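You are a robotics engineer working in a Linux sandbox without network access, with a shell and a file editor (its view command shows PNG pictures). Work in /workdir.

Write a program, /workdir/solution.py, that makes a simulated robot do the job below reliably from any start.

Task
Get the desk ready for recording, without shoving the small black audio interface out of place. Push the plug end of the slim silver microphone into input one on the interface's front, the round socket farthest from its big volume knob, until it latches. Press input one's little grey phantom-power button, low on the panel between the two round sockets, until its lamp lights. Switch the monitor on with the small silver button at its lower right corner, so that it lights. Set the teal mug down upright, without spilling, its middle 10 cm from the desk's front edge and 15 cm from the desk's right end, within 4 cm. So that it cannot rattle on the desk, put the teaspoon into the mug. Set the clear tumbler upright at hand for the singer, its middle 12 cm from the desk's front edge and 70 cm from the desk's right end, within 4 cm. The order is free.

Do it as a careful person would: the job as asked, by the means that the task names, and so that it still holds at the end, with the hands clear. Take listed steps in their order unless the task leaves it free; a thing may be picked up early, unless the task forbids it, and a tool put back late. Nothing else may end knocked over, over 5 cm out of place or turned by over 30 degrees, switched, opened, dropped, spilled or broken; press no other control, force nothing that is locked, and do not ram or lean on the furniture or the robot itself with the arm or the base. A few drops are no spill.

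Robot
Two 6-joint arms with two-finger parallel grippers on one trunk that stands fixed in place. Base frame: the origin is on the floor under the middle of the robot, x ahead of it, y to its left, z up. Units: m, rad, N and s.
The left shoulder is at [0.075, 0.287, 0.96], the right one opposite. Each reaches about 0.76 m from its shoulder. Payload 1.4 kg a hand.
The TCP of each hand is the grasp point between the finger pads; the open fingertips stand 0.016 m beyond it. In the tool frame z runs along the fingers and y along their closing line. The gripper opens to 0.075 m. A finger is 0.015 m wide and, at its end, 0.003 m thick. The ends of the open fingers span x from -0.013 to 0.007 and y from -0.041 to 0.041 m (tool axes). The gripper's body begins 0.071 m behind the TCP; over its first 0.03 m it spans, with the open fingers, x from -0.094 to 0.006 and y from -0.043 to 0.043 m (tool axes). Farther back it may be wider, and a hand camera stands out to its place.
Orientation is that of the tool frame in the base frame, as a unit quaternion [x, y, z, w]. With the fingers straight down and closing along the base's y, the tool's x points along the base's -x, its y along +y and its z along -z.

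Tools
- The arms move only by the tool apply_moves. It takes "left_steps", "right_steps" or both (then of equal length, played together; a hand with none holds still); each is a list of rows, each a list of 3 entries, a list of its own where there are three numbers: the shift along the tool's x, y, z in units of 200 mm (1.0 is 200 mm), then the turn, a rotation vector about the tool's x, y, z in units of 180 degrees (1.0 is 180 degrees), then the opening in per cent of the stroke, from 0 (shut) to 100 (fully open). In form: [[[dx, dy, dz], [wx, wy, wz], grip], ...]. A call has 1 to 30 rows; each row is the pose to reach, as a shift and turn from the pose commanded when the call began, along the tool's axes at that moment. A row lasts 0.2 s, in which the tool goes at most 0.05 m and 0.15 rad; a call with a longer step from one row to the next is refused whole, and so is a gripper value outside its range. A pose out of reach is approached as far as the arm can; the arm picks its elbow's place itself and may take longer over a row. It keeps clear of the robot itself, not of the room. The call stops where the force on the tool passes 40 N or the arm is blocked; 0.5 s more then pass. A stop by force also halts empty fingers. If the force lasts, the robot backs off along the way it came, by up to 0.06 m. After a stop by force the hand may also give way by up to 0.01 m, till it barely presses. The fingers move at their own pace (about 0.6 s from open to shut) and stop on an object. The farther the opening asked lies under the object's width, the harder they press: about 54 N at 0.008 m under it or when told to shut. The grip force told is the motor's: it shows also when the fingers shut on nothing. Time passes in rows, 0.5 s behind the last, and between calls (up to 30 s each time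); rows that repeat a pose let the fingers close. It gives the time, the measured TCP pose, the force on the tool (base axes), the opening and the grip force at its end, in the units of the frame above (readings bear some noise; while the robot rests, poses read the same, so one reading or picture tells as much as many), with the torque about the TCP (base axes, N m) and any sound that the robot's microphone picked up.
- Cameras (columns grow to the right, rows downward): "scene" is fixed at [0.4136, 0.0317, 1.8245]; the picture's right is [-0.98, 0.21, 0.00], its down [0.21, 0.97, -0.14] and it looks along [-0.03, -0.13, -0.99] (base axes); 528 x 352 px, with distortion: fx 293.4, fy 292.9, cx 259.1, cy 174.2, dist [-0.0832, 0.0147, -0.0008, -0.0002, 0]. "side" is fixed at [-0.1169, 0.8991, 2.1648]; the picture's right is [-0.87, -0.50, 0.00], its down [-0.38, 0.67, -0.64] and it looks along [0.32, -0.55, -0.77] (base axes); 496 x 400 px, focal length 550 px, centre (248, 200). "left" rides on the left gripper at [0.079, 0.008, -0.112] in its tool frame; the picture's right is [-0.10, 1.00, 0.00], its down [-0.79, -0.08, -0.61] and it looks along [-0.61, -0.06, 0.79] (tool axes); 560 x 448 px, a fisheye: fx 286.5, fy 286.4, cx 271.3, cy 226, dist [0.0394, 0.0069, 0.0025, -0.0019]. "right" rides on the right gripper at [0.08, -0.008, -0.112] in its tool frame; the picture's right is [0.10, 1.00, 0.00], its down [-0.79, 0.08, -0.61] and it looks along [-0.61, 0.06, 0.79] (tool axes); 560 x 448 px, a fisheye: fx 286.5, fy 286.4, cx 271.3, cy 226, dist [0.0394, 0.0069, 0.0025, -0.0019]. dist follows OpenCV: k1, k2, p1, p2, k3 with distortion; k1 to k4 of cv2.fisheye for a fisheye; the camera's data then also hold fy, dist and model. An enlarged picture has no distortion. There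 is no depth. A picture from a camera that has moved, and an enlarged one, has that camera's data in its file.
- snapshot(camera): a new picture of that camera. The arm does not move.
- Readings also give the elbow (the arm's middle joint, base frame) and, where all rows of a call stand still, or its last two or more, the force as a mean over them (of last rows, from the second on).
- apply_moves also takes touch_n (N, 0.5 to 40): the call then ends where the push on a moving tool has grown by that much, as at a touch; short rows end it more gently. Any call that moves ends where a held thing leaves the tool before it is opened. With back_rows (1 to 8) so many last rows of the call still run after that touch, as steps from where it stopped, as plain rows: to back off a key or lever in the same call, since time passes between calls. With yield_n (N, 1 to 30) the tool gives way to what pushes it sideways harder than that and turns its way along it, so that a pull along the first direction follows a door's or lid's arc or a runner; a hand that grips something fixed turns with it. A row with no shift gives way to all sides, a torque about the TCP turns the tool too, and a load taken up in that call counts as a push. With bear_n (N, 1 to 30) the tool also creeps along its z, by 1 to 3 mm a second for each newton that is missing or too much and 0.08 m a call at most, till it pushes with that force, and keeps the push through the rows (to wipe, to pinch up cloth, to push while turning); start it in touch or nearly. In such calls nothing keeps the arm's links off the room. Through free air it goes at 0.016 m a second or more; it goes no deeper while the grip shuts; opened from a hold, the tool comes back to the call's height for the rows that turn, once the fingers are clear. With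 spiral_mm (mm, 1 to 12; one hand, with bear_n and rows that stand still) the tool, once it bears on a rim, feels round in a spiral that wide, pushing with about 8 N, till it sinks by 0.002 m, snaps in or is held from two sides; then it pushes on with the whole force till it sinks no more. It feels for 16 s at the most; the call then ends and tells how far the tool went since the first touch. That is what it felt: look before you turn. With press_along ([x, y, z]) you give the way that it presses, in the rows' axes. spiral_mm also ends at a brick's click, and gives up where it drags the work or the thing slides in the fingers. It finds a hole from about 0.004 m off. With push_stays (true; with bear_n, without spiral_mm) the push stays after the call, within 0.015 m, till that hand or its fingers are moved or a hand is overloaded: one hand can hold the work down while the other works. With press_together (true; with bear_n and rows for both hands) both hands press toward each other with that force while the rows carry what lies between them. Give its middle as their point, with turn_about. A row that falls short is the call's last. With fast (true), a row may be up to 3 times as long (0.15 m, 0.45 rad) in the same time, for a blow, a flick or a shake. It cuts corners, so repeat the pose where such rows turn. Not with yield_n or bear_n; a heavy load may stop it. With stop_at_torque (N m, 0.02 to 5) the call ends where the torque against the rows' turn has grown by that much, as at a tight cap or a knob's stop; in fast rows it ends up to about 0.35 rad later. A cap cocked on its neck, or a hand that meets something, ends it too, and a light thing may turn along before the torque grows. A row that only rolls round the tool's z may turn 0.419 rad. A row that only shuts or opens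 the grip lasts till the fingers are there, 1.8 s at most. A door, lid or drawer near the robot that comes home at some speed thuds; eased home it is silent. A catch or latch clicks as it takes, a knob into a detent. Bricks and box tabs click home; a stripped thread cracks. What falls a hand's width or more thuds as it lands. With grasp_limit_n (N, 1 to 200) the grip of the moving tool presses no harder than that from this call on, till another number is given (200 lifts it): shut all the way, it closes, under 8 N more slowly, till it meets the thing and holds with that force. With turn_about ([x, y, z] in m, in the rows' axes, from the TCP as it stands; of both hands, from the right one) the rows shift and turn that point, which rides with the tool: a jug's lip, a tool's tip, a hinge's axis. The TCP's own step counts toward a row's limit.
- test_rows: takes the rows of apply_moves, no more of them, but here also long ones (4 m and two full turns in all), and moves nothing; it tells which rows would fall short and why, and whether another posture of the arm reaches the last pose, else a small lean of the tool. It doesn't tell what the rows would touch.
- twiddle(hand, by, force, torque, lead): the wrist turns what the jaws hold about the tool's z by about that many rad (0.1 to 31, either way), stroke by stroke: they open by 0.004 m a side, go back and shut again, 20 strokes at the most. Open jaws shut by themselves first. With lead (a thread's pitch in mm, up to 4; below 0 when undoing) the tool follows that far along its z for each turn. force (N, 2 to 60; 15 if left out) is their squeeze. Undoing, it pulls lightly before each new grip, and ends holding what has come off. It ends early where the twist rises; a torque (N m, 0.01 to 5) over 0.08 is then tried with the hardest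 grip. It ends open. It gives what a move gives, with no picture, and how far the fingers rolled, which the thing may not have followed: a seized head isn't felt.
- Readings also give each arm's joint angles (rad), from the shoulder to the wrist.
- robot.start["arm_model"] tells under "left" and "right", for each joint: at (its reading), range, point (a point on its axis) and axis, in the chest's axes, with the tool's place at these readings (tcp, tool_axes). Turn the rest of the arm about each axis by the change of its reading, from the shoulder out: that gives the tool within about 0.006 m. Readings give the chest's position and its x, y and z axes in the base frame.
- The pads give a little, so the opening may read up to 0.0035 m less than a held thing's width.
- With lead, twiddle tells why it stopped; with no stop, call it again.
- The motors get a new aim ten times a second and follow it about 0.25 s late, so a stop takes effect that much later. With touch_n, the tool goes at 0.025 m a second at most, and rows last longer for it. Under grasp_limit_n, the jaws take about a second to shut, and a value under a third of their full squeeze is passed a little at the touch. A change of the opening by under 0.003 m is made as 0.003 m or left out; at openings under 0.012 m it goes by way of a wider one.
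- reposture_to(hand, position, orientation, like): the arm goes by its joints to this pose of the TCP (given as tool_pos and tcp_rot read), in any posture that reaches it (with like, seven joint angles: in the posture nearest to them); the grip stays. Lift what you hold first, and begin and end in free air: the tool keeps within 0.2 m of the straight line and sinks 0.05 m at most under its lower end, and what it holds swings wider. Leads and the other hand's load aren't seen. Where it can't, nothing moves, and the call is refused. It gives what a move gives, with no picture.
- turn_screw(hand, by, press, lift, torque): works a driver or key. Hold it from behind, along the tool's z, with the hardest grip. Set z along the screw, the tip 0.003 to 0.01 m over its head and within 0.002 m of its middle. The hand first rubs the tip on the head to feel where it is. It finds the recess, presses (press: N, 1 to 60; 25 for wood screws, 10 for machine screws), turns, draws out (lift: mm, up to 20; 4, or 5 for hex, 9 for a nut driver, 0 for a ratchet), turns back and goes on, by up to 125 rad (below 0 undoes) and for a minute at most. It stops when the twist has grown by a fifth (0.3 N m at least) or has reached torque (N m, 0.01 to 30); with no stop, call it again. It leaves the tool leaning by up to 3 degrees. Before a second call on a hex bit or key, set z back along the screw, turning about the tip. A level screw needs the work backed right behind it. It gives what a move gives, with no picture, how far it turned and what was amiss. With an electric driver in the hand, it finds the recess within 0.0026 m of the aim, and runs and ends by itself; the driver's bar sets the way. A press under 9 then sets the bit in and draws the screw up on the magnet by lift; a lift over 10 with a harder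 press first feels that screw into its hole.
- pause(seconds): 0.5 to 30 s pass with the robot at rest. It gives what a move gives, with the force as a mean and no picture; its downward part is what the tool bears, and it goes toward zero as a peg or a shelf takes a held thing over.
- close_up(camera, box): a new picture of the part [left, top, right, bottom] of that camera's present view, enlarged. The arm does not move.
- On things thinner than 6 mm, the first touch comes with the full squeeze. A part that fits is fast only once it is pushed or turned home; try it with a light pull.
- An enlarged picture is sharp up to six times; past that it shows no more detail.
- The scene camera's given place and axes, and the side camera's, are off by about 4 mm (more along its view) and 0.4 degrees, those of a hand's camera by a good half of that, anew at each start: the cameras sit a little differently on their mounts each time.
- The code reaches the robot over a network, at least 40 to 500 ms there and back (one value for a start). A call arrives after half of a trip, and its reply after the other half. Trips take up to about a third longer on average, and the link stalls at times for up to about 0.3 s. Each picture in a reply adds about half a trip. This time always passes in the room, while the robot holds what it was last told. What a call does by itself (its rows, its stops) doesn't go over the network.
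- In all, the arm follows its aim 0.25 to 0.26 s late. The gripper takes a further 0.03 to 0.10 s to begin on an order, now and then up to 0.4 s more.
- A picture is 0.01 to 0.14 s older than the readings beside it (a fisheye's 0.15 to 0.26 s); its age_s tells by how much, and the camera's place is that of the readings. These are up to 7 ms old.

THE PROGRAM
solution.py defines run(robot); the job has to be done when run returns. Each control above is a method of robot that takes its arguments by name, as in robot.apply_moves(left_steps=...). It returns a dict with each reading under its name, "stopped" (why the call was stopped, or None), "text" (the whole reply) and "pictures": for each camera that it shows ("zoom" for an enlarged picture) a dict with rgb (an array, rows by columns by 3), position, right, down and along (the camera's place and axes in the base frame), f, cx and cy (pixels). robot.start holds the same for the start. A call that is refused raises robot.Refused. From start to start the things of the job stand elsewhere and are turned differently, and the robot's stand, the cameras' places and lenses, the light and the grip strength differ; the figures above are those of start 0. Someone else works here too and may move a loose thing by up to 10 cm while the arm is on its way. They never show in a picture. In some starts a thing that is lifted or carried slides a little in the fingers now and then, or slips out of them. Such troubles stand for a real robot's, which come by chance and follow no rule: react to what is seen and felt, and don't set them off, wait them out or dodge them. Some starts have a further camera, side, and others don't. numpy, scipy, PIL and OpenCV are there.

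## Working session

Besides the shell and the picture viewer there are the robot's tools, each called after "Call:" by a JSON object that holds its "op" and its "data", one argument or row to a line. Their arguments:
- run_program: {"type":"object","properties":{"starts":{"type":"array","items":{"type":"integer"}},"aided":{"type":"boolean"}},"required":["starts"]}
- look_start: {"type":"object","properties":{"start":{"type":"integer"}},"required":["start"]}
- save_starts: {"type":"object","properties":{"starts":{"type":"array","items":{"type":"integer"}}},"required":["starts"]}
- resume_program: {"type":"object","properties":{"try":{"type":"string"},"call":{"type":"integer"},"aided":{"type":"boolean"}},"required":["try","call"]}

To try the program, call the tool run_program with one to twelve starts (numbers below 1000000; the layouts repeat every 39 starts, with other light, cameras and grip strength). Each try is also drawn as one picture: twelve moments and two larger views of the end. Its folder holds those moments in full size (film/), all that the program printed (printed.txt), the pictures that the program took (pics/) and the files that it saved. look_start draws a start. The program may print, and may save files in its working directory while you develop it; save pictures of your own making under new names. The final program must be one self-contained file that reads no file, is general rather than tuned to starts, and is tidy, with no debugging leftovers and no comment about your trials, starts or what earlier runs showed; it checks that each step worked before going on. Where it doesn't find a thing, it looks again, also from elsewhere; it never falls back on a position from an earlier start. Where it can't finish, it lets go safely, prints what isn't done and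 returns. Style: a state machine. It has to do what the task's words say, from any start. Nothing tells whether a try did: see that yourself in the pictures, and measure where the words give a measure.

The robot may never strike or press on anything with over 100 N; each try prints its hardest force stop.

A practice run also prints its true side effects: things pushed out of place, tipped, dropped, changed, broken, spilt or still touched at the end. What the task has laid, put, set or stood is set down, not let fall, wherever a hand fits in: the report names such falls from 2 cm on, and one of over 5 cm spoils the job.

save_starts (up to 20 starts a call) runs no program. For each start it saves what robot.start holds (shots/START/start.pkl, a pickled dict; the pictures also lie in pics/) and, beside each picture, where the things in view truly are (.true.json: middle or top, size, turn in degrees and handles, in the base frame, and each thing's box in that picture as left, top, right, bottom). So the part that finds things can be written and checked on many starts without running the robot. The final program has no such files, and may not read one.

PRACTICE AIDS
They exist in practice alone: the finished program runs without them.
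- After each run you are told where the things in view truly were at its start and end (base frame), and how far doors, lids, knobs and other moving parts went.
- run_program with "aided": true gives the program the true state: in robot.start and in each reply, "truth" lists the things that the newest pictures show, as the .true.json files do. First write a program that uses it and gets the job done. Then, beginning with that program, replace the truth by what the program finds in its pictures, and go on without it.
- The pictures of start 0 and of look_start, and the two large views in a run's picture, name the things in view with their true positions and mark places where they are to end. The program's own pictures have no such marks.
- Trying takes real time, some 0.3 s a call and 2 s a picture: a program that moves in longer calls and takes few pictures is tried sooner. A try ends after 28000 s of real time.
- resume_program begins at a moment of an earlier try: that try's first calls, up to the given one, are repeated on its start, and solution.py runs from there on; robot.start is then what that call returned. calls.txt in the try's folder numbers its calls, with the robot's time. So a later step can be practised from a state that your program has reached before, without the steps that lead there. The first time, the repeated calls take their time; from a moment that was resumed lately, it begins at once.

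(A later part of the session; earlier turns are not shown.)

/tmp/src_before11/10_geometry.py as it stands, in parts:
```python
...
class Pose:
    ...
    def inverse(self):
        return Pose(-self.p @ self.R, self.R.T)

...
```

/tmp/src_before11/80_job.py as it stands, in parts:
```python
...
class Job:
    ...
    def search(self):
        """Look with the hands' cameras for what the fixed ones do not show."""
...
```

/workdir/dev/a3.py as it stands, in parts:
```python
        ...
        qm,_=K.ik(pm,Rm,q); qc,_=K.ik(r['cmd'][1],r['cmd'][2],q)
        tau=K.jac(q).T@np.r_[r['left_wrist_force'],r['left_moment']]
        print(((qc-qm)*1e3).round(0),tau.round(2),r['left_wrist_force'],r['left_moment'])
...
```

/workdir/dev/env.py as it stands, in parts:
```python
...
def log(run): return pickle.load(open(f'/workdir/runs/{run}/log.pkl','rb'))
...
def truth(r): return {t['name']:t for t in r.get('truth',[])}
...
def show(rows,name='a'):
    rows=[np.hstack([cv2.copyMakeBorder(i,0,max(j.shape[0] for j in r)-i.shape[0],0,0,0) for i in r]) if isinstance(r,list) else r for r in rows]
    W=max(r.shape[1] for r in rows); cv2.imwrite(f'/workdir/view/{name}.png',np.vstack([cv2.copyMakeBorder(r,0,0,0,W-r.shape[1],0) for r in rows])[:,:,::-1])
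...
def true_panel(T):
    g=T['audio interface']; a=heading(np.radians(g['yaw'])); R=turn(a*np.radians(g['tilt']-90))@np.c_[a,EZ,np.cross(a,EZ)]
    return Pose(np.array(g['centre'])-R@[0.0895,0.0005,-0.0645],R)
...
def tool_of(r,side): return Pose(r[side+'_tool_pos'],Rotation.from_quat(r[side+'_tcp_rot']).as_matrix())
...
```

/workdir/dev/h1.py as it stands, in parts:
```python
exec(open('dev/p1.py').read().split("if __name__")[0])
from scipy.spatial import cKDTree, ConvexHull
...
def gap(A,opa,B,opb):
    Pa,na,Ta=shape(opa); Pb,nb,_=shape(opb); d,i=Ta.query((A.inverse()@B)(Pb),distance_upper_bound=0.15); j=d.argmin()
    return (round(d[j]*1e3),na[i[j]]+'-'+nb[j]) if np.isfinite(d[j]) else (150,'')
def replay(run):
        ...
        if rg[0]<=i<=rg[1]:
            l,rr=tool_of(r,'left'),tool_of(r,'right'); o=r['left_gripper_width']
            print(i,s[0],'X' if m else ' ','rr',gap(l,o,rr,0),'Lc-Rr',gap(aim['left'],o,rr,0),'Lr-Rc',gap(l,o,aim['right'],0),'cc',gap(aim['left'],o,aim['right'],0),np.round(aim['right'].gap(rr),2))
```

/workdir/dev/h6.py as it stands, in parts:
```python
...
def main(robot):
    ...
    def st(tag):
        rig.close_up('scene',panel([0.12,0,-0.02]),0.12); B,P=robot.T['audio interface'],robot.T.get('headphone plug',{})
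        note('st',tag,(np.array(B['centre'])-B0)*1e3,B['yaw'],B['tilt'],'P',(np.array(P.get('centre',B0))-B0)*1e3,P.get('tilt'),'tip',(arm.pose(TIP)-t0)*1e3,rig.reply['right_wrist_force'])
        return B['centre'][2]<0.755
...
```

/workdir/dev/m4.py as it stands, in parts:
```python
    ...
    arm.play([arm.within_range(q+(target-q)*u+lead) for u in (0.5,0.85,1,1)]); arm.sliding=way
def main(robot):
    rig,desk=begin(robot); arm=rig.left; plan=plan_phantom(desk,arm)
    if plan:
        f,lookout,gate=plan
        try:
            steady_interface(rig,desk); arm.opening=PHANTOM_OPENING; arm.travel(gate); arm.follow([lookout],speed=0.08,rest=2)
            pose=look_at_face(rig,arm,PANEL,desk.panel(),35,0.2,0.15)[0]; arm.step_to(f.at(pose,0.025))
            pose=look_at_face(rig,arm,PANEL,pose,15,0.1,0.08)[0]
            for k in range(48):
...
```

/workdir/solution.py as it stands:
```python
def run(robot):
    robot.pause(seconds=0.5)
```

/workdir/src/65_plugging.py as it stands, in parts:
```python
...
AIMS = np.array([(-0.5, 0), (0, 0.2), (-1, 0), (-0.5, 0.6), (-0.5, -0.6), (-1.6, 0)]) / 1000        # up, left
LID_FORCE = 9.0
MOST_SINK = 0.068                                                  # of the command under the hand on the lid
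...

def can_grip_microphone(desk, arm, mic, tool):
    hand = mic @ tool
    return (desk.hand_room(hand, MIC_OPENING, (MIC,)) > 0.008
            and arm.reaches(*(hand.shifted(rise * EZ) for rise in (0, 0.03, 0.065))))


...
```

```bash
cd /workdir; cat > /tmp/t48.py <<'E'
exec(open('/workdir/dev/env.py').read())
import os
names=['input one gain knob','input two gain knob','monitor mix knob','main volume knob','headphone volume knob','input one release tab','input two release tab','input one phantom power button','input two phantom power button','audio interface']
states={}
for d in sorted(glob.glob('/workdir/runs/05[34]_*')):
    run=os.path.basename(d); L=log(run); first={}; last={}; moved=False
    for i,(n,k,r) in enumerate(L):
        T=truth(r); g=T.get('audio interface')
        if g and g['tilt']>82: moved=True
        if run=='053_start26' and i>80: break
        for nm in names:
            if nm in T:
                if not moved: first[nm]=T[nm]['centre']
                if g and g['centre'][2]<0.7535: last[nm]=T[nm]['centre']
    g=[truth(r)['audio interface'] for n,k,r in L if 'audio interface' in truth(r)]
    o=np.array(truth(L[0][2])['desk front']['top'])-[0.385,0.25,0.728]
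    print(run,'FLAG' if run in('053_start17','054_start6','053_start26') else '    ',len(first),len(last),' '.join(f"{nm.split()[0][0]}{nm.split()[1][0]}{nm.split()[-1][0]}:"+','.join(str(int(round(v))) for v in (np.array(last[nm])-o-[0.5,0,0.728])*1e3) if nm in last else '-' for nm in names))
E
python3 /tmp/t48.py
```

```text
053_start1      6 10 iok:-27,-6,31 itk:-20,-48,31 mmk:-17,-67,31 mvk:-7,-138,26 hvk:-2,-166,34 iot:-29,15,38 itt:-23,-27,39 iob:-22,-5,13 itb:-15,-48,14 aii:54,-61,23
053_start17 FLAG 6 10 iok:-25,5,31 itk:-22,-38,32 mmk:-20,-57,31 mvk:-16,-128,26 hvk:-13,-156,34 iot:-26,26,38 itt:-23,-17,39 iob:-21,5,13 itb:-17,-38,14 aii:51,-56,23
053_start26 FLAG 6 10 iok:-43,15,31 itk:-41,-28,31 mmk:-39,-47,31 mvk:-35,-118,26 hvk:-33,-147,34 iot:-44,36,38 itt:-41,-7,39 iob:-39,15,13 itb:-36,-28,14 aii:32,-48,23
053_start3      6 10 iok:-22,3,31 itk:-20,-40,32 mmk:-18,-59,31 mvk:-15,-130,26 hvk:-13,-158,34 iot:-23,24,38 itt:-20,-18,39 iob:-18,3,13 itb:-15,-40,14 aii:52,-60,23
053_start5      6 10 iok:-26,-10,31 itk:-18,-52,32 mmk:-14,-71,31 mvk:-3,-141,26 hvk:2,-169,34 iot:-28,11,38 itt:-21,-31,39 iob:-21,-9,13 itb:-13,-51,14 aii:56,-63,23
053_start6      7 10 iok:-22,10,31 itk:-20,-33,32 mmk:-18,-51,31 mvk:-16,-123,26 hvk:-14,-151,34 iot:-22,32,38 itt:-20,-11,39 iob:-17,10,13 itb:-15,-33,14 aii:53,-53,23
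054_start0      6 10 iok:-27,6,31 itk:-23,-37,32 mmk:-21,-55,31 mvk:-17,-126,26 hvk:-14,-155,34 iot:-27,27,38 itt:-24,-15,39 iob:-22,6,13 itb:-18,-36,14 aii:49,-55,23
054_start24      5 10 iok:-23,10,31 itk:-21,-33,32 mmk:-19,-52,31 mvk:-16,-123,26 hvk:-14,-152,34 iot:-24,31,38 itt:-21,-12,39 iob:-18,9,13 itb:-16,-33,14 aii:52,-53,23
054_start27      5 10 iok:-27,13,31 itk:-27,-30,32 mmk:-26,-49,31 mvk:-26,-120,27 hvk:-25,-149,34 iot:-26,34,38 itt:-26,-9,39 iob:-22,13,13 itb:-22,-30,14 aii:45,-53,24
054_start36      6 10 iok:-28,-7,31 itk:-21,-49,32 mmk:-17,-68,31 mvk:-6,-138,26 hvk:-1,-167,34 iot:-30,14,38 itt:-23,-28,39 iob:-23,-6,13 itb:-16,-49,14 aii:53,-61,23
054_start4      5 10 iok:-26,3,31 itk:-22,-40,32 mmk:-20,-59,31 mvk:-15,-130,26 hvk:-13,-159,34 iot:-26,24,38 itt:-23,-19,39 iob:-21,3,13 itb:-17,-40,14 aii:51,-58,23
054_start6 FLAG 7 10 iok:-26,6,31 itk:-23,-37,32 mmk:-21,-55,31 mvk:-17,-126,26 hvk:-14,-155,34 iot:-27,28,38 itt:-23,-15,39 iob:-21,6,13 itb:-18,-36,14 aii:50,-55,23
```

Call:
{"op": "resume_program", "data": {
  "try": "054_start0",
  "call": 54
}}

```text
start 0: the program ran to its end; ended at 96 s after 1 calls; force stops 0; side effects: phones plug was pushed out of place; interface was pushed out of place; interface is still touched; picture: runs/059_start0/film.png
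truly, at the start (base frame, m): audio interface middle [0.555, -0.057, 0.761], turned -84.0 degrees; mug middle [0.394, -0.339, 0.775], turned 103.0 degrees; desk front top [0.385, 0.25, 0.728], turned -90.0 degrees; teaspoon middle [0.336, -0.147, 0.735], turned 14.0 degrees; tumbler middle [0.449, 0.307, 0.774], turned -91.0 degrees; condenser microphone middle [0.332, 0.2, 0.738], turned -90.0 degrees; input one gain knob middle [0.48, 0.003, 0.78], turned to 0.0 degrees (shut 0.0, open 270.0); input two gain knob middle [0.484, -0.04, 0.781], turned to 0.0 degrees (shut 0.0, open 270.0); monitor mix knob middle [0.487, -0.059, 0.78], turned to 135.0 degrees (shut 0.0, open 270.0); main volume knob middle [0.492, -0.129, 0.776], turned to 45.0 degrees (shut 0.0, open 270.0); memory card middle [0.546, 0.182, 0.729], turned -78.0 degrees; headphone volume knob middle [0.497, -0.158, 0.783], turned to 0.0 degrees (shut 0.0, open 270.0); headphone plug middle [0.502, -0.158, 0.755], turned -84.0 degrees
truly, at the end (base frame, m): audio interface middle [0.549, -0.055, 0.751], turned -86.0 degrees; mug middle [0.394, -0.339, 0.775], turned 103.0 degrees; desk front top [0.385, 0.25, 0.728], turned -90.0 degrees; teaspoon middle [0.336, -0.147, 0.735], turned 14.0 degrees; tumbler middle [0.449, 0.307, 0.774], turned -91.0 degrees; input one gain knob middle [0.473, 0.006, 0.759], turned to 0.0 degrees (shut 0.0, open 270.0); input one release tab middle [0.473, 0.027, 0.766], turned to -0.0 degrees (shut 0.0, open 30.0); input two release tab middle [0.476, -0.016, 0.767], turned to -0.0 degrees (shut 0.0, open 30.0); input two gain knob middle [0.477, -0.037, 0.759], turned to 0.0 degrees (shut 0.0, open 270.0); monitor mix knob middle [0.479, -0.056, 0.759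], turned to 135.0 degrees (shut 0.0, open 270.0); main volume knob middle [0.483, -0.127, 0.754], turned to 45.0 degrees (shut 0.0, open 270.0); headphone volume knob middle [0.486, -0.155, 0.762], turned to 0.0 degrees (shut 0.0, open 270.0); headphone plug middle [0.498, -0.164, 0.742], turned -85.0 degrees; memory card middle [0.546, 0.182, 0.729], turned -78.0 degrees; usb stick middle [0.629, 0.178, 0.732], turned -105.0 degrees; condenser microphone middle [0.332, 0.2, 0.738], turned -90.0 degrees
truly, parts that move: input one gain knob turns from 0 (shut) to 270 (open) degrees: 0 at the start, 0 to 0 on the way, 0 at the end; input two gain knob turns from 0 (shut) to 270 (open) degrees: 0 at the start, 0 to 0 on the way, 0 at the end; monitor mix knob turns from 0 (shut) to 270 (open) degrees: 135 at the start, 135 to 135 on the way, 135 at the end; main volume knob turns from 0 (shut) to 270 (open) degrees: 45 at the start, 45 to 45 on the way, 45 at the end; headphone volume knob turns from 0 (shut) to 270 (open) degrees: 0 at the start, 0 to 0 on the way, 0 at the end; right speaker power switch turns from -11 (shut) to 11 (open) degrees: -11 at the start, -11 to -11 on the way, -11 at the end; enter key slides from 0 (shut) to 2 (open) mm: -0 at the start, -0 to -0 on the way, -0 at the end; keypad plus key slides from 0 (shut) to 2 (open) mm: -0 at the start, -0 to -0 on the way, -0 at the end
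```

Call:
{"op": "resume_program", "data": {
  "try": "053_start26",
  "call": 84
}}

```text
start 26: the program ran to its end; ended at 151 s after 1 calls; force stops 0; side effects: interface was pushed out of place; phones plug was pushed out of place; interface is still touched; phantom is still touched; picture: runs/060_start26/film.png
truly, at the start (base frame, m): audio interface middle [0.605, -0.107, 0.761], turned -84.0 degrees; mug middle [0.446, -0.376, 0.775], turned 169.0 degrees; desk front top [0.435, 0.2, 0.728], turned -90.0 degrees; teaspoon middle [0.361, -0.22, 0.735], turned -113.0 degrees; tumbler middle [0.55, 0.353, 0.774], turned 177.0 degrees; condenser microphone middle [0.382, 0.15, 0.738], turned -90.0 degrees; monitor mix knob middle [0.537, -0.109, 0.78], turned to 135.0 degrees (shut 0.0, open 270.0); input two gain knob middle [0.534, -0.09, 0.781], turned to 0.0 degrees (shut 0.0, open 270.0); input one gain knob middle [0.53, -0.047, 0.78], turned to 0.0 degrees (shut 0.0, open 270.0); main volume knob middle [0.542, -0.179, 0.776], turned to 45.0 degrees (shut 0.0, open 270.0); headphone volume knob middle [0.547, -0.208, 0.783], turned to 0.0 degrees (shut 0.0, open 270.0); headphone plug middle [0.552, -0.208, 0.755], turned -84.0 degrees; memory card middle [0.596, 0.132, 0.729], turned -78.0 degrees
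truly, at the end (base frame, m): audio interface middle [0.564, -0.1, 0.751], turned -86.0 degrees; input one phantom power button middle [0.494, -0.037, 0.741], slid to -0.0 (shut 0.0, open 0.002); mug middle [0.446, -0.376, 0.775], turned 169.0 degrees; desk front top [0.435, 0.2, 0.728], turned -90.0 degrees; teaspoon middle [0.361, -0.22, 0.735], turned -113.0 degrees; tumbler middle [0.55, 0.353, 0.774], turned 177.0 degrees; input one gain knob middle [0.489, -0.037, 0.759], turned to -0.0 degrees (shut 0.0, open 270.0); input one release tab middle [0.489, -0.016, 0.766], turned to -0.0 degrees (shut 0.0, open 30.0); input two release tab middle [0.492, -0.059, 0.767], turned to -0.0 degrees (shut 0.0, open 30.0); input two gain knob middle [0.492, -0.08, 0.759], turned to -0.0 degrees (shut 0.0, open 270.0); input two phantom power button middle [0.497, -0.08, 0.742], slid to -0.0 (shut 0.0, open 0.002); monitor mix knob middle [0.494, -0.099, 0.759], turned to 135.0 degrees (shut 0.0, open 270.0); main volume knob middle [0.497, -0.17, 0.754], turned to 45.0 degrees (shut 0.0, open 270.0); headphone volume knob middle [0.5, -0.199, 0.762], turned to -0.0 degrees (shut 0.0, open 270.0); headphone plug middle [0.512, -0.208, 0.741], turned -87.0 degrees; memory card middle [0.596, 0.132, 0.729], turned -78.0 degrees
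truly, parts that move: monitor mix knob turns from 0 (shut) to 270 (open) degrees: 135 at the start, 135 to 135 on the way, 135 at the end; input two gain knob turns from 0 (shut) to 270 (open) degrees: 0 at the start, 0 to 0 on the way, -0 at the end; input one gain knob turns from 0 (shut) to 270 (open) degrees: 0 at the start, 0 to 0 on the way, -0 at the end; main volume knob turns from 0 (shut) to 270 (open) degrees: 45 at the start, 45 to 45 on the way, 45 at the end; headphone volume knob turns from 0 (shut) to 270 (open) degrees: 0 at the start, 0 to 0 on the way, -0 at the end; input one phantom power button slides from 0 (shut) to 2 (open) mm: -0 at the start, -0 to -0 on the way, -0 at the end; input one release tab turns from 0 (shut) to 30 (open) degrees: -0 at the start, -0 to -0 on the way, -0 at the end; input two release tab turns from 0 (shut) to 30 (open) degrees: -0 at the start, -0 to -0 on the way, -0 at the end
```

```bash
cd /workdir; cat > /tmp/t49.py <<'E'
exec(open('/workdir/dev/env.py').read())
import os,re
for pat in sys.argv[1:]:
  for d in sorted(glob.glob(f'/workdir/runs/{pat}_*')):
    run=os.path.basename(d)
    if not os.path.exists(d+'/notes.txt'): continue
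    N=[(int(re.match(r'#(\d+)',l).group(1)),l.strip()) for l in open(d+'/notes.txt') if l.startswith('#')]
    holds=[i for i,l in N if re.search(r' hold \[',l)]
    if not holds: continue
    L=log(run); i0=holds[0]
    while 'right_tool_pos' not in L[i0][2]: i0-=1
    last=p0=tool_of(L[i0][2],'right')(TIP); t0=L[i0][2]['time']
    for i in range(i0+1,len(L)):
        nm,k,r=L[i]
        if 'right_tool_pos' not in r: continue
        p=tool_of(r,'right')(TIP)
        if p[2]-p0[2]>0.01: break
        if p[2]-last[2]<-0.0015:
            rows=k.get('left_steps') or k.get('right_steps') or [None]
            print(run,f"#{i} {r['time']-t0:.0f}s dz{(p-last)[2]*1e3:.1f}",'L' if 'left_steps' in k else 'R',len(rows),np.round(np.array(rows[-1][0])*200) if rows[-1] else '',r.get('heard',''),'| prev:',[l[:60] for j,l in N if j<i][-1:],'| next:',[l[:60] for j,l in N if j>=i][:1])
        last=p
E
python3 /tmp/t49.py 037 041 046 050 051 053 054
```

```text
037_start52 #183 86s dz-3.2 L 4 [-12.  -5.   2.]  | prev: ['#182 t340 plug [-0.4 0.4 -5.9] [-3. -2. -1.] 0.927 None'] | next: ['#183 t343 push 4']
041_start55 #155 62s dz-5.9 L 3 [ 5.  2. 10.]  | prev: ['#153 t241 find the microphone 1 0.964'] | next: ['#155 t245 grip [ 2.1 1.7 -0.6] [10.4 -1.6 -1. ]']
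041_start60 #178 78s dz-7.0 L 8 [ 2.  8. 10.]  | prev: ['#176 t294   line [-1.9 1.8 -2.1]'] | next: ['#178 t297   line [-0.102 -0.138 0.343]']
041_start63 #191 92s dz-5.6 L 5 [-23.  -5.   2.]  | prev: ['#190 t330   aim [-0.5 0. ] [-0.3 -0.8 -3.1]'] | next: ['#192 t332 plug [-0.5 0.4 -5.9] [-6. -0. -1.] 0.937 None']
050_start128 #198 44s dz-6.1 L 9 [33. -2. 37.]  | prev: ['#197 t313 mic [-2.7 -1.5 -3.9] [ 9.6 0.7 -1.7]'] | next: ['#199 t317 find the microphone 1 0.953']
050_start139 #147 78s dz-5.5 L 3 [ 8. -6.  9.]  | prev: ['#145 t251 find the microphone 1 0.959'] | next: ['#147 t256 grip [ 2.8 -0.9 -0.9] [ 9.1 -1.4 0.5]']
050_start175 #184 134s dz-4.8 L 4 [ 23.  -3. -14.]  | prev: ['#183 t308 plug [-1.1 -0.5 -3. ] [1. 0. 0.] 0.877 None'] | next: ['#186 t314   aim [-0.5 0.6] [-0.4 -1.5 -0.6]']
050_start76 #205 79s dz-5.8 L 4 [-11.  -1.   3.]  | prev: ['#204 t319 plug [-0.4 0.3 -6.9] [-0. -0. 0.] 0.899 None'] | next: ['#205 t321 push 4']
050_start77 #181 138s dz-5.0 L 5 [-21.  -4.   2.]  | prev: ['#180 t316   aim [-0.5 0.6] [ 0.522 -0.553 -1.014]'] | next: ['#182 t318 plug [ 0.5 2.5 -2.4] [-6. -0. 2.] 0.881 None']
051_start50 #36 123s dz-6.5 R 1   | prev: ['#35 t135 st 2 [-5. 3. 2.] -84 90 P [-57. -99. -4.] 87 tip [-'] | next: ['#37 t166 st 3 [ -8.  1. -10.] -86 90 P [ -59. -108. -19.] 90']
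051_start57 #51 249s dz-2.3 R 1   | prev: ['#50 t273 st 6 [-5. 2. -3.] -85 90 P [ -56. -104. -10.] 88 ti'] | next: ['#52 t304 st 7 [ -7.  2. -10.] -86 90 P [ -58. -107. -20.] 90']
051_start96 #50 215s dz-3.8 R 1   | prev: ['#49 t236 st 5 [-5. 3. 2.] -85 90 P [-57. -99. -4.] 87 tip [-'] | next: ['#51 t267 st 6 [-11.  4. -9.] -88 90 P [-68. -85. -19.] 89 ti']
053_start1 #60 45s dz-4.5 L 8 [-5. 14. 12.]  | prev: ['#57 t94 trial P 0 0 - -0.1 -1.1cc -2.0 -2.7 28.2 [-0.417 0.5'] | next: ['#60 t98   line [-2.3 -5.4 13.5]']
053_start17 #54 32s dz-5.0 L 8 [-5. 14. 10.]  | prev: ['#51 t78 trial P 0 0 - -0.3 -1.6cc -2.1 -2.4 28.5 [-0.55  0.8'] | next: ['#54 t82   line [ 0.8 -2.9 13.9]']
053_start26 #78 80s dz-3.5 L 3 [-10. -15.   8.] click, click, click, click | prev: ['#76 t135   line [ 0.057 -0.912 0.023]'] | next: ["#78 t139   ! click, click, click, click  ['stroke', 'main', "]
053_start3 #243 324s dz-4.8 L 4 [ 13.  13. -37.]  | prev: ["#242 t371   ! click  ['stroke', 'main', 'run', '<module>']"] | next: ['#243 t372 trial P 1 1 - -2.4c 28.3 [0.7 2.8]']
053_start5 #108 120s dz-4.4 L 24 [-10. -18.  18.] click, click, click | prev: ['#107 t164   line [-0.327 0.444 0.568]'] | next: ["#108 t169   ! click, click, click  ['stroke', 'main', 'run',"]
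053_start6 #77 78s dz-3.1 L 3 [ -9. -16.   7.] click, click, click | prev: ['#75 t127   line [-1.233 0.075 -0.671]'] | next: ["#77 t131   ! click, click, click  ['stroke', 'main', 'run', "]
054_start0 #48 27s dz-5.1 L 24 [-11. -18.  18.] click, click, click, click | prev: ['#46 t78   line [ 0.127 0.404 -0.539]'] | next: ["#48 t85   ! click, click, click, click  ['stroke', 'main', '"]
054_start24 #70 65s dz-1.8 L 8 [-4. 14. 10.]  | prev: ['#68 t120   line [ 0.846 -0.901 1.226]'] | next: ['#70 t124   line [-0.055 -0.46  0.102]']
054_start24 #79 81s dz-3.4 L 7 [ -9. -16.   7.] click, click, click | prev: ['#77 t135   line [-0.038 0.246 -0.647]'] | next: ["#79 t139   ! click, click, click  ['stroke', 'main', 'run', "]
054_start27 #88 87s dz-5.0 L 8 [-5. 15. 10.]  | prev: ['#86 t136   line [-1.3 -1.5 9.6]'] | next: ['#88 t139   line [1.373 0.402 1.191]']
054_start36 #61 46s dz-5.9 L 8 [-5. 14. 11.]  | prev: ['#59 t91   line [ 1.074 -0.345 1.36 ]'] | next: ['#61 t95   line [ 0.027 -1.139 0.721]']
054_start4 #138 209s dz-4.2 L 3 [  5. -15. -10.]  | prev: ['#137 t273   line [-0.116 0.932 -1.354]'] | next: ['#139 t278   line [ 0.477 -1.186 0.353]']
054_start6 #66 62s dz-4.4 L 11 [-11. -21.  18.] click, click, click, click | prev: ['#64 t112   line [-0.942 -0.42 -0.484]'] | next: ["#66 t115   ! click, click, click, click  ['stroke', 'main', "]
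```

```bash
cd /workdir; cat > /tmp/t50.py <<'E'
exec(open('/workdir/dev/h1.py').read().split("if __name__")[0])
run=sys.argv[1]; a,b=int(sys.argv[2]),int(sys.argv[3])
for i,s,aim,r,m in replay(run):
    if a<=i<=b:
        l,rr=tool_of(r,'left'),tool_of(r,'right'); o=r['left_gripper_width']; T=truth(r); tip=[0.0015,o/2,0.016]
        P=true_panel(T) if 'audio interface' in T else None
        print(i,s[0],r['time'],'gap',gap(l,o,rr,0),'tip',np.round(P.inverse()(l(tip))*1e3,1) if P else '','cmd-act',np.round((aim['left'](tip)-l(tip))*1e3,1),r['left_wrist_force'],r['right_wrist_force'],np.round(rr(TIP)*1e3,1),T['audio interface']['centre'] if P else '')
E
python3 /tmp/t50.py 053_start17 42 60; echo;  python3 /tmp/t50.py 054_start36 48 63
```

```text
Traceback (most recent call last):
  File "/tmp/t50.py", line 1, in <module>
    exec(open('/workdir/dev/h1.py').read().split("if __name__")[0])
    ~~~~^^^^^^^^^^^^^^^^^^^^^^^^^^^^^^^^^^^^^^^^^^^^^^^^^^^^^^^^^^^
  File "<string>", line 1
    exec(open('dev/p1.py').read().split("
                                        ^
SyntaxError: unterminated string literal (detected at line 1)
Traceback (most recent call last):
  File "/tmp/t50.py", line 1, in <module>
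    exec(open('/workdir/dev/h1.py').read().split("if __name__")[0])
    ~~~~^^^^^^^^^^^^^^^^^^^^^^^^^^^^^^^^^^^^^^^^^^^^^^^^^^^^^^^^^^^
  File "<string>", line 1
    exec(open('dev/p1.py').read().split("
                                        ^
SyntaxError: unterminated string literal (detected at line 1)
```

```bash
cd /workdir; sed -i "1s/.split(/.rsplit(/; 1s/__name__\")/__name__\",1)/" /tmp/t50.py; python3 /tmp/t50.py 053_start17 42 60; echo;  python3 /tmp/t50.py 054_start36 48 63
```

```text
42 l 63.7 gap (37, 'fing-fing') tip [25.4 -9.7 23.7] cmd-act [ 3.3 -2.   7.2] [-0.8, 0.1, -0.3] [-2.2, -0.1, 9.5] [582.8 -39.5 781.5] [0.6, -0.104, 0.763]
43 l 65.9 gap (30, 'fing-fing') tip [ 25.1 -14.4  15.5] cmd-act [-0.5  1.7 -5.3] [-2.5, 1.5, 1.9] [-2.9, 0.4, 9.3] [582.8 -39.5 781.5] [0.6, -0.104, 0.763]
44 l 67.1 gap (36, 'fing-fing') tip [ 23.9 -12.7  21.7] cmd-act [ 1.4 -3.3 12.1] [2.3, -1.9, -4.0] [-3.5, -0.4, 9.2] [582.7 -39.4 781.5] [0.6, -0.104, 0.763]
45 l 69.4 gap (31, 'fing-fing') tip [ 24.3 -12.8  16.5] cmd-act [ 0.7  1.2 -5.1] [-2.1, 1.9, 1.3] [-3.3, 0.9, 8.8] [582.7 -39.3 781.5] [0.6, -0.104, 0.763]
47 l 71.9 gap (18, 'fing-fing') tip [ 24.2 -11.4   1.8] cmd-act [ 1.2  1.4 -6.1] [-3.5, 2.7, 2.4] [-1.9, -0.2, 8.4] [582.7 -39.2 781.4] [0.6, -0.104, 0.763]
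48 l 73.3 gap (17, 'fing-fing') tip [ 24.3 -11.9   0.5] cmd-act [ 3.3  3.4 -2.6] [-3.6, 2.5, 3.0] [-2.9, 0.8, 8.9] [582.6 -39.2 781.4] [0.6, -0.104, 0.763]
49 l 74.7 gap (17, 'fing-fing') tip [ 22.9 -11.8  -1.1] cmd-act [6.9 5.7 1.2] [-5.9, 1.3, 2.6] [-2.1, 0.7, 9.3] [582.6 -39.2 781.4] [0.6, -0.104, 0.763]
50 l 76.1 gap (17, 'fing-fing') tip [ 22.4 -11.6  -1.4] cmd-act [10.8  7.8  4.8] [-4.1, 1.8, 2.4] [-2.6, 0.1, 9.4] [582.6 -39.1 781.3] [0.6, -0.104, 0.763]
51 l 78.3 gap (44, 'fing-fing') tip [ 23.6 -13.9  30.7] cmd-act [ 1. -2.  9.] [2.9, -1.4, -3.7] [-2.6, 0.0, 8.1] [582.5 -39.  781.6] [0.6, -0.104, 0.763]
53 l 80.0 gap (34, 'fing-fing') tip [29.3  3.7 24.7] cmd-act [ 3.9 -3.2 11.4] [-1.1, 1.2, -0.5] [-1.9, 0.5, 9.4] [582.5 -38.9 781.6] [0.6, -0.104, 0.763]
54 l 82.2 gap (27, 'fing-fing') tip [27.  14.6 15.8] cmd-act [ 0.2  1.  -4.7] [-2.1, 2.4, 2.7] [-0.7, -0.1, 8.5] [581.6 -41.9 776.6] [0.6, -0.107, 0.751]
55 l 83.2 gap (29, 'fing-fing') tip [27.3 15.  18.5] cmd-act [-2.6 -0.  -1.7] [1.3, -0.3, 0.2] [-1.0, -0.1, 7.1] [581.6 -41.9 776.5] [0.6, -0.107, 0.751]
56 l 85.4 gap (29, 'fing-fing') tip [23.6  1.2 16.2] cmd-act [-0.   0.7 -5.2] [-2.1, 1.3, 2.8] [-0.6, 0.3, 9.3] [581.6 -42.  776.5] [0.6, -0.107, 0.751]
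58 l 86.9 gap (30, 'fing-fing') tip [25.4  4.3 18.4] cmd-act [-0.9 -1.7  3.1] [1.5, -1.1, -1.0] [-1.7, 1.3, 8.3] [581.6 -42.  776.5] [0.6, -0.107, 0.751]
59 l 89.1 gap (29, 'fing-fing') tip [24.2 -4.8 15. ] cmd-act [ 0.2  1.3 -5.1] [-1.4, 1.6, 2.5] [-1.5, 1.0, 7.9] [581.6 -42.  776.5] [0.6, -0.107, 0.751]
60 l 94.6 gap (17, 'fing-fing') tip [22.7 -4.3 -0.3] cmd-act [11.9  8.5  5.8] [-6.0, 1.8, 2.8] [-1.9, 0.1, 8.0] [581.6 -42.1 776.4] [0.6, -0.107, 0.751]

48 l 74.1 gap (34, 'fing-fing') tip [31.3  2.5 26.8] cmd-act [ 0.7  2.7 -5.1] [-1.3, 1.3, 2.1] [-1.3, 0.5, 8.6] [527.1  -5.6 782.4] [0.554, -0.059, 0.763]
49 l 75.3 gap (38, 'fing-fing') tip [30.7  7.4 31.8] cmd-act [ 0.2 -1.9  6.8] [1.5, -1.8, -0.1] [-1.2, 0.2, 8.8] [527.   -5.6 782.4] [0.554, -0.059, 0.763]
50 l 77.4 gap (34, 'fing-fing') tip [28.8  0.5 26.1] cmd-act [ 0.6  1.1 -3.6] [-1.0, 1.1, 2.8] [-1.8, 0.8, 9.4] [527.   -5.6 782.5] [0.554, -0.059, 0.763]
51 l 78.7 gap (39, 'fing-fing') tip [30.1  5.8 33.4] cmd-act [ 1.9 -2.5  9. ] [2.2, -0.8, -3.8] [-1.3, -0.1, 8.8] [526.9  -5.6 782.5] [0.554, -0.059, 0.763]
52 l 80.9 gap (34, 'fing-fing') tip [28.7  1.5 26.5] cmd-act [ 1.   0.8 -4. ] [-1.1, 0.6, 2.2] [-1.8, 0.9, 8.2] [526.9  -5.5 782.5] [0.554, -0.059, 0.763]
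54 l 82.4 gap (39, 'fing-fing') tip [27.8  3.  30.8] cmd-act [ 0.7 -5.6 10.2] [1.6, -1.4, -3.5] [-1.9, -0.3, 9.4] [526.9  -5.4 782.5] [0.554, -0.059, 0.763]
55 l 84.6 gap (33, 'fing-fing') tip [29.1 -1.3 25.1] cmd-act [ 0.5  0.7 -2.8] [-1.6, 0.9, 1.5] [-1.4, 1.0, 8.7] [526.8  -5.4 782.5] [0.554, -0.059, 0.763]
56 l 85.8 gap (38, 'fing-fing') tip [31.   4.8 32.4] cmd-act [ 1.2 -2.2  9.6] [2.7, -2.4, -5.5] [-1.1, 0.9, 8.6] [526.8  -5.3 782.5] [0.554, -0.059, 0.763]
57 l 88.0 gap (33, 'fing-fing') tip [28.   0.2 25.2] cmd-act [ 0.4 -0.5 -3.1] [-2.3, 1.0, 2.1] [0.3, 0.7, 8.6] [526.7  -5.3 782.5] [0.554, -0.059, 0.763]
58 l 89.2 gap (37, 'fing-fing') tip [31.5  5.2 32. ] cmd-act [ 0.6 -2.5  9. ] [1.5, -0.9, -3.7] [-0.3, 0.7, 8.3] [526.7  -5.2 782.5] [0.554, -0.059, 0.763]
59 l 91.4 gap (32, 'fing-fing') tip [31.2  1.3 25.6] cmd-act [-0.7  0.2 -4.4] [-1.1, 1.3, 1.4] [-1.1, 1.2, 8.6] [526.7  -5.2 782.5] [0.554, -0.059, 0.763]
60 l 92.6 gap (38, 'fing-fing') tip [32.7  5.8 33.9] cmd-act [ 1.  -2.7  7.6] [1.9, -0.6, -1.9] [-1.1, 0.9, 8.6] [526.7  -5.1 782.5] [0.554, -0.059, 0.763]
61 l 94.8 gap (32, 'fing-fing') tip [29.  12.6 25.3] cmd-act [-0.3  1.2 -4.5] [-1.4, 2.0, 3.1] [-1.2, 1.3, 8.4] [525.1  -7.9 776.6] [0.553, -0.062, 0.751]
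62 l 96.0 gap (37, 'fing-fing') tip [29.4 16.9 31.8] cmd-act [ 0.4 -2.7  8.1] [1.7, -0.7, -3.1] [-0.4, 0.9, 7.8] [525.1  -7.9 776.6] [0.553, -0.062, 0.751]
63 l 98.3 gap (34, 'fing-fing') tip [27.5 10.2 26.6] cmd-act [ 1.2  0.5 -2.4] [-1.5, 2.1, -1.1] [-1.6, 0.6, 8.6] [525.1  -8.  776.6] [0.553, -0.062, 0.751]
```

```bash
cd /workdir; python3 - <<'E'
s=open('/workdir/runs/051_start50/solution.py').read()
print(s[s.index('def main('):][:1800])
a=s.index('LID_FORCE ='); b=s.index('def can_grip_microphone'); import re
print('\n'.join(l for l in s[a:b].split('\n') if re.search('LID_FORCE|way|spot =|turns|MOST_SINK',l)))
E
for d in runs/051_*; do echo $d; grep -E "bear|var|st [07] " $d/notes.txt | cut -c1-140; done
```

```text
def main(robot):
    v=int(abs(robot.start['pictures']['scene']['position'][0])*1e4+abs(robot.start['pictures']['scene']['position'][1])*1e4)%len(VARIANTS)
    a,n,side,force,again=VARIANTS[v]
    rig,desk=begin(robot,(INTERFACE,)); arm=rig.right; panel=desk.panel()
    spot=panel([a/1e3,0.0215,n/1e3])
    poses=(Pose(spot-R@TIP,R) for R in (tool_turn(*np.radians([yaw,70-0.3*yaw,38])) for yaw in range(80,35,-5)))
    pose=next(p for p in poses if arm.reaches(p.shifted([0.008,0.008,0.045]),p))
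    arm.opening=0.0; arm.travel(pose.shifted(0.045*EZ)); arm.glide(pose.shifted(0.03*EZ),speed=0.03,rest=2); arm.touch_down(0.056,0.004)
    B0=np.array(robot.T['audio interface']['centre']); t0=arm.pose(TIP)
    def st(tag):
        rig.close_up('scene',panel([0.12,0,-0.02]),0.12); B,P=robot.T['audio interface'],robot.T.get('headphone plug',{})
        note('st',tag,(np.array(B['centre'])-B0)*1e3,B['yaw'],B['tilt'],'P',(np.array(P.get('centre',B0))-B0)*1e3,P.get('tilt'),'tip',(arm.pose(TIP)-t0)*1e3,rig.reply['right_wrist_force'])
        return B['centre'][2]<0.755
    note('variant',v,VARIANTS[v],bearing(pose.R[:,2])/DEGREE); st('touch')
    for f in (3,force)+(force,)*again: bear_on_lid(arm,panel,f)
    st('hold')
    for k in range(10):
        rig.call('pause',seconds=30)
        if st(k): break
    arm.relax(); st('relax'); arm.glide(arm.aim.shifted(0.04*EZ),speed=0.06); arm.park(); st('end')

LID_FORCE = 13.0
MOST_SINK = 0.068                                                  # of the command under the hand on the lid
def bear_on_lid(arm, panel, force=LID_FORCE):
    """Press down, and a little to the left, away from the lead that props up the interface's other end.
    way, joints = -EZ - 0.13 * panel.R[:, 0], arm.joints
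    sink = (arm.chain.forward(joints).p - arm.chain.forward(joints + arm.chain.give(joints, way, arm.pose(TIP))).p)[2]
            note("bear", share * min(force, MOST_SINK / sink), bearing(arm.pose.R[:, 2]) / DEGREE)
            arm.lean(share * min(force, MOST_SINK / sink) * way, arm.pose(TIP))
    spot = panel([0.05, 0.0215, -0.05])
    turns = (tool_turn(*np.radians([yaw, 70 - 0.3 * yaw, 38])) for yaw in range(80, 35, -5))
    poses = (Pose(spot - R @ TIP, R) for R in turns)
    for force in (3, LID_FORCE):
runs/051_start100
#29 t44 variant 2 (30, -58, 0.13, 5, 0) 65
#30 t44 bear 3 63.6
#31 t46 bear 5 64.4
#35 t78 st 0 [-5. 3. 2.] -85 90 P [-57. -98. -4.] 87 tip [-5.9 2.9 -9.5] [0.8, 0.0, 5.1]
#49 t294 st 7 [-5. 3. 2.] -85 90 P [-57. -99. -4.] 87 tip [ -7.3  5.8 -10.2] [0.9, 1.4, 5.6]
runs/051_start128
#26 t38 variant 0 (50, -50, 0.13, 13, 0) 60
#27 t38 bear 3 58.5
#28 t39 bear 8.47 58.9
#32 t73 st 0 [-5. 3. 1.] -84 90 P [-57. -99. -5.] 87 tip [-14.2 13.5 -11.5] [-0.9, 0.2, 9.6]
#46 t288 st 7 [-5. 2. 2.] -84 90 P [-57. -99. -4.] 87 tip [-16.2 16. -12. ] [-0.8, 0.2, 9.2]
runs/051_start135
#33 t50 variant 1 (30, -58, 0.13, 13, 0) 65
#34 t50 bear 3 63.7
#35 t52 bear 8.51 64.4
#39 t86 st 0 [-5. 3. 2.] -85 90 P [-57. -98. -4.] 87 tip [ -9.8  8.2 -11.5] [-2.4, -0.6, 9.3]
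#53 t303 st 7 [-5. 2. 2.] -85 90 P [-57. -99. -3.] 87 tip [-10.4 10.8 -12. ] [-1.2, 1.4, 8.7]
runs/051_start136
#30 t47 variant 2 (30, -58, 0.13, 5, 0) 55
#31 t47 bear 3 54.1
#32 t50 bear 5 54.6
#36 t84 st 0 [-5. 3. 2.] -85 90 P [-57. -98. -4.] 87 tip [-6.2 6.2 -8.8] [-2.6, -0.2, 5.5]
#50 t301 st 7 [-5. 3. 2.] -85 90 P [-57. -99. -4.] 87 tip [-7.1 8. -9.5] [-0.6, 0.5, 5.2]
runs/051_start139
#29 t47 variant 3 (50, -58, 0.13, 13, 1) 65
#30 t47 bear 3 63.8
#31 t49 bear 8.87 64.5
#32 t52 bear 9.06 66
#36 t85 st 0 [-5. 3. 2.] -85 90 P [-57. -98. -4.] 87 tip [-16.9 13.9 -10.9] [-0.1, -0.1, 9.3]
#50 t303 st 7 [-5. 2. 2.] -84 90 P [-57. -99. -4.] 87 tip [-18.  16.9 -11.5] [-0.3, 1.6, 9.9]
runs/051_start175
#30 t47 variant 2 (30, -58, 0.13, 5, 0) 60
#31 t47 bear 3 58.6
#32 t49 bear 5 59.7
#36 t82 st 0 [-5. 3. 2.] -85 90 P [-57. -98. -4.] 87 tip [-7.1 8.6 -9.8] [-2.1, 0.0, 5.8]
#50 t300 st 7 [-5. 2. 2.] -85 90 P [-57. -99. -4.] 87 tip [ -8.1 11.2 -10.3] [0.2, 0.3, 5.6]
runs/051_start50
#24 t36 variant 3 (50, -58, 0.13, 13, 1) 60
#25 t36 bear 3 59.2
#26 t38 bear 8.54 59.9
#27 t41 bear 8.86 63.3
#31 t73 st 0 [-5. 3. 2.] -85 90 P [-57. -98. -4.] 87 tip [-22.7 17.5 -13. ] [-2.1, -0.5, 8.5]
runs/051_start57
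#32 t50 variant 1 (30, -58, 0.13, 13, 0) 65
#33 t50 bear 3 64
#34 t52 bear 8.86 64.8
#38 t86 st 0 [-5. 3. 2.] -85 90 P [-57. -99. -4.] 87 tip [-12.1  6.3 -11.5] [-4.2, -0.8, 8.5]
#52 t304 st 7 [ -7.  2. -10.] -86 90 P [ -58. -107. -20.] 90 tip [-14.5  5.8 -15.3] [-0.3, 0.5, 8.9]
runs/051_start58
#31 t56 variant 1 (30, -58, 0.13, 13, 0) 55
#32 t56 bear 3 53.8
#33 t58 bear 7.68 54.1
#37 t93 st 0 [-5. 4. 2.] -85 90 P [-57. -98. -4.] 87 tip [ -8.  9.1 -10.4] [-1.5, -1.1, 9.1]
#51 t315 st 7 [-5. 3. 2.] -85 90 P [-58. -98. -4.] 87 tip [ -7.2  9.9 -10.7] [-0.1, -0.3, 8.3]
runs/051_start61
#29 t50 variant 0 (50, -50, 0.13, 13, 0) 70
#30 t50 bear 3 68.9
#31 t53 bear 9.37 69
#35 t88 st 0 [-5. 3. 2.] -84 90 P [-57. -99. -4.] 87 tip [ -9.  8.8 -10.3] [-0.7, 1.4, 9.5]
#49 t308 st 7 [-4. 2. 2.] -84 90 P [ -57. -100.  -4.] 87 tip [-10.7 10.8 -10.7] [0.6, 1.5, 9.1]
runs/051_start89
#26 t42 variant 3 (50, -58, 0.13, 13, 1) 55
#27 t42 bear 3 53.9
#28 t44 bear 7.89 54.1
#29 t47 bear 8.11 57
#33 t79 st 0 [-5. 3. 2.] -85 90 P [-57. -99. -4.] 87 tip [-18.9 18.8 -12.3] [-0.1, 0.2, 10.3]
#47 t296 st 7 [-5. 3. 2.] -85 90 P [-57. -98. -4.] 87 tip [-19.1 20.2 -12.2] [-0.3, 1.9, 9.1]
runs/051_start96
#32 t45 variant 3 (50, -58, 0.13, 13, 1) 65
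#33 t45 bear 3 64.2
#34 t47 bear 8.85 64.3
#35 t50 bear 8.98 65.7
#39 t82 st 0 [-5. 3. 2.] -85 90 P [-57. -99. -4.] 87 tip [-11.8 14.8 -10.2] [1.3, 0.5, 8.8]
```

```bash
cd /workdir; cat > /tmp/t51.py <<'E'
exec(open('/workdir/dev/env.py').read())
for run,a,b in (('054_start36',30,63),('054_start24',34,81),('051_start50',24,38)):
    L=log(run); last=None; t=0
    for i in range(a,b):
        n,k,r=L[i]; t=r.get('time',t); T=truth(r); p=T.get('headphone plug'); c=T.get('headphone cord'); g=T.get('audio interface'); h=T.get('headphone volume knob')
        if p:
            v=(p['centre'],p['foot_top_z'],p['yaw'],p['tilt'],h and h['centre'],g['foot_top_z'])
            if v!=last: print(run,i,t,*v)
            last=v
print(c)
E
python3 /tmp/t51.py | cut -c1-150; cat > /tmp/t52.py <<'E'
exec(open('/workdir/dev/env.py').read())
L=log('051_start50'); ims=[]
for i,(n,k,r) in enumerate(L):
    if n=='close_up' and k['camera']=='scene' and i>20: ims.append(list(r['pictures'].values())[0]['rgb'])
print(len(ims),ims[0].shape)
show([[ims[0],ims[2],ims[-1]]])
E
python3 /tmp/t52.py
```

```text
054_start36 30 42.2 [0.515, -0.167, 0.755] [0.736, 0.774] -79.0 79 [0.51, -0.167, 0.783] [0.728, 0.795]
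054_start36 31 43.2 [0.516, -0.167, 0.755] [0.736, 0.774] -79.0 79 [0.51, -0.167, 0.783] [0.728, 0.795]
054_start36 33 45.6 [0.514, -0.166, 0.756] [0.737, 0.774] -79.0 82 [0.507, -0.166, 0.783] [0.728, 0.796]
054_start36 34 48.3 [0.511, -0.165, 0.757] [0.74, 0.773] -79.0 87 [0.501, -0.164, 0.784] [0.728, 0.797]
054_start36 35 54.1 [0.511, -0.165, 0.757] [0.74, 0.773] -79.0 87 [0.501, -0.164, 0.783] [0.728, 0.797]
054_start36 37 58.5 [0.511, -0.165, 0.757] [0.74, 0.773] -79.0 87 [0.501, -0.164, 0.784] [0.728, 0.797]
054_start36 42 64.1 [0.511, -0.165, 0.757] [0.74, 0.773] -79.0 87 [0.501, -0.164, 0.783] [0.728, 0.797]
054_start36 44 67.3 [0.511, -0.165, 0.757] [0.74, 0.773] -79.0 87 [0.501, -0.164, 0.784] [0.728, 0.797]
054_start36 45 68.5 [0.511, -0.165, 0.757] [0.74, 0.773] -79.0 87 [0.501, -0.164, 0.783] [0.728, 0.797]
054_start36 49 75.3 [0.511, -0.165, 0.757] [0.74, 0.773] -79.0 87 [0.501, -0.164, 0.784] [0.728, 0.797]
054_start36 50 77.4 [0.511, -0.165, 0.757] [0.74, 0.773] -80.0 87 [0.501, -0.164, 0.783] [0.728, 0.797]
054_start36 61 94.8 [0.512, -0.175, 0.742] [0.733, 0.75] -80.0 90 [0.499, -0.167, 0.762] [0.728, 0.775]
054_start24 34 52.7 [0.552, -0.158, 0.755] [0.735, 0.774] -84.0 78 [0.547, -0.158, 0.783] [0.728, 0.794]
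054_start24 35 53.9 [0.552, -0.158, 0.754] [0.735, 0.774] -84.0 78 [0.547, -0.158, 0.783] [0.728, 0.794]
054_start24 36 55.6 [0.549, -0.156, 0.757] [0.74, 0.774] -84.0 86 [0.539, -0.154, 0.784] [0.728, 0.798]
054_start24 37 58.6 [0.548, -0.155, 0.757] [0.74, 0.773] -85.0 87 [0.538, -0.153, 0.784] [0.728, 0.798]
054_start24 38 64.6 [0.548, -0.156, 0.757] [0.74, 0.773] -85.0 87 [0.538, -0.153, 0.783] [0.728, 0.797]
054_start24 39 66.9 [0.548, -0.156, 0.757] [0.74, 0.773] -85.0 87 [0.538, -0.153, 0.784] [0.728, 0.797]
054_start24 40 69.5 [0.548, -0.156, 0.757] [0.74, 0.773] -85.0 87 [0.538, -0.153, 0.783] [0.728, 0.797]
054_start24 42 71.6 [0.548, -0.156, 0.757] [0.74, 0.773] -85.0 87 [0.538, -0.153, 0.784] [0.728, 0.798]
054_start24 43 71.6 [0.548, -0.156, 0.757] [0.74, 0.773] -85.0 87 [0.538, -0.153, 0.784] [0.728, 0.797]
054_start24 47 82.1 [0.548, -0.156, 0.757] [0.74, 0.773] -85.0 87 [0.538, -0.153, 0.783] [0.728, 0.797]
054_start24 48 83.7 [0.548, -0.156, 0.757] [0.741, 0.774] -85.0 87 [0.538, -0.153, 0.784] [0.728, 0.798]
054_start24 49 85.0 [0.548, -0.156, 0.757] [0.74, 0.773] -85.0 87 [0.538, -0.153, 0.784] [0.728, 0.797]
054_start24 50 87.4 [0.548, -0.156, 0.757] [0.74, 0.773] -85.0 87 [0.538, -0.153, 0.783] [0.728, 0.797]
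054_start24 51 88.5 [0.548, -0.156, 0.757] [0.74, 0.773] -85.0 87 [0.538, -0.153, 0.784] [0.728, 0.797]
054_start24 57 100.7 [0.548, -0.156, 0.757] [0.74, 0.773] -85.0 87 [0.538, -0.153, 0.783] [0.728, 0.797]
054_start24 58 102.0 [0.548, -0.156, 0.757] [0.74, 0.773] -85.0 87 [0.538, -0.153, 0.784] [0.728, 0.797]
054_start24 64 112.9 [0.548, -0.156, 0.757] [0.74, 0.773] -85.0 87 [0.538, -0.153, 0.783] [0.728, 0.797]
054_start24 65 114.2 [0.548, -0.156, 0.757] [0.74, 0.773] -85.0 87 [0.538, -0.153, 0.784] [0.728, 0.797]
054_start24 70 123.8 [0.549, -0.161, 0.751] [0.735, 0.767] -84.0 88 [0.538, -0.155, 0.776] [0.728, 0.789]
054_start24 72 125.7 [0.549, -0.161, 0.751] [0.735, 0.767] -84.0 87 [0.538, -0.155, 0.776] [0.728, 0.789]
054_start24 73 128.0 [0.549, -0.161, 0.751] [0.736, 0.767] -84.0 87 [0.538, -0.155, 0.776] [0.728, 0.79]
054_start24 74 129.3 [0.549, -0.161, 0.751] [0.735, 0.767] -84.0 87 [0.538, -0.155, 0.776] [0.728, 0.79]
054_start24 76 133.1 [0.549, -0.161, 0.751] [0.736, 0.767] -84.0 87 [0.538, -0.155, 0.776] [0.728, 0.79]
054_start24 77 135.4 [0.549, -0.161, 0.751] [0.735, 0.767] -84.0 87 [0.538, -0.155, 0.776] [0.728, 0.79]
054_start24 79 139.3 [0.548, -0.161, 0.741] [0.733, 0.75] -87.0 90 [0.536, -0.152, 0.762] [0.728, 0.774]
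051_start50 24 36.4 [0.603, -0.158, 0.755] [0.735, 0.774] -84.0 78 [0.597, -0.158, 0.783] [0.728, 0.794]
051_start50 25 36.4 [0.603, -0.158, 0.755] [0.735, 0.774] -84.0 78 None [0.728, 0.794]
051_start50 26 38.2 [0.599, -0.156, 0.757] [0.74, 0.774] -84.0 85 None [0.728, 0.797]
051_start50 27 41.0 [0.598, -0.155, 0.757] [0.74, 0.773] -85.0 87 None [0.728, 0.797]
051_start50 30 73.2 [0.598, -0.155, 0.757] [0.74, 0.773] -85.0 87 None [0.728, 0.798]
051_start50 32 104.0 [0.598, -0.156, 0.757] [0.74, 0.773] -84.0 87 None [0.728, 0.797]
051_start50 36 165.6 [0.596, -0.165, 0.742] [0.734, 0.75] -86.0 90 None [0.728, 0.774]
None
8 (354, 528, 3)
```

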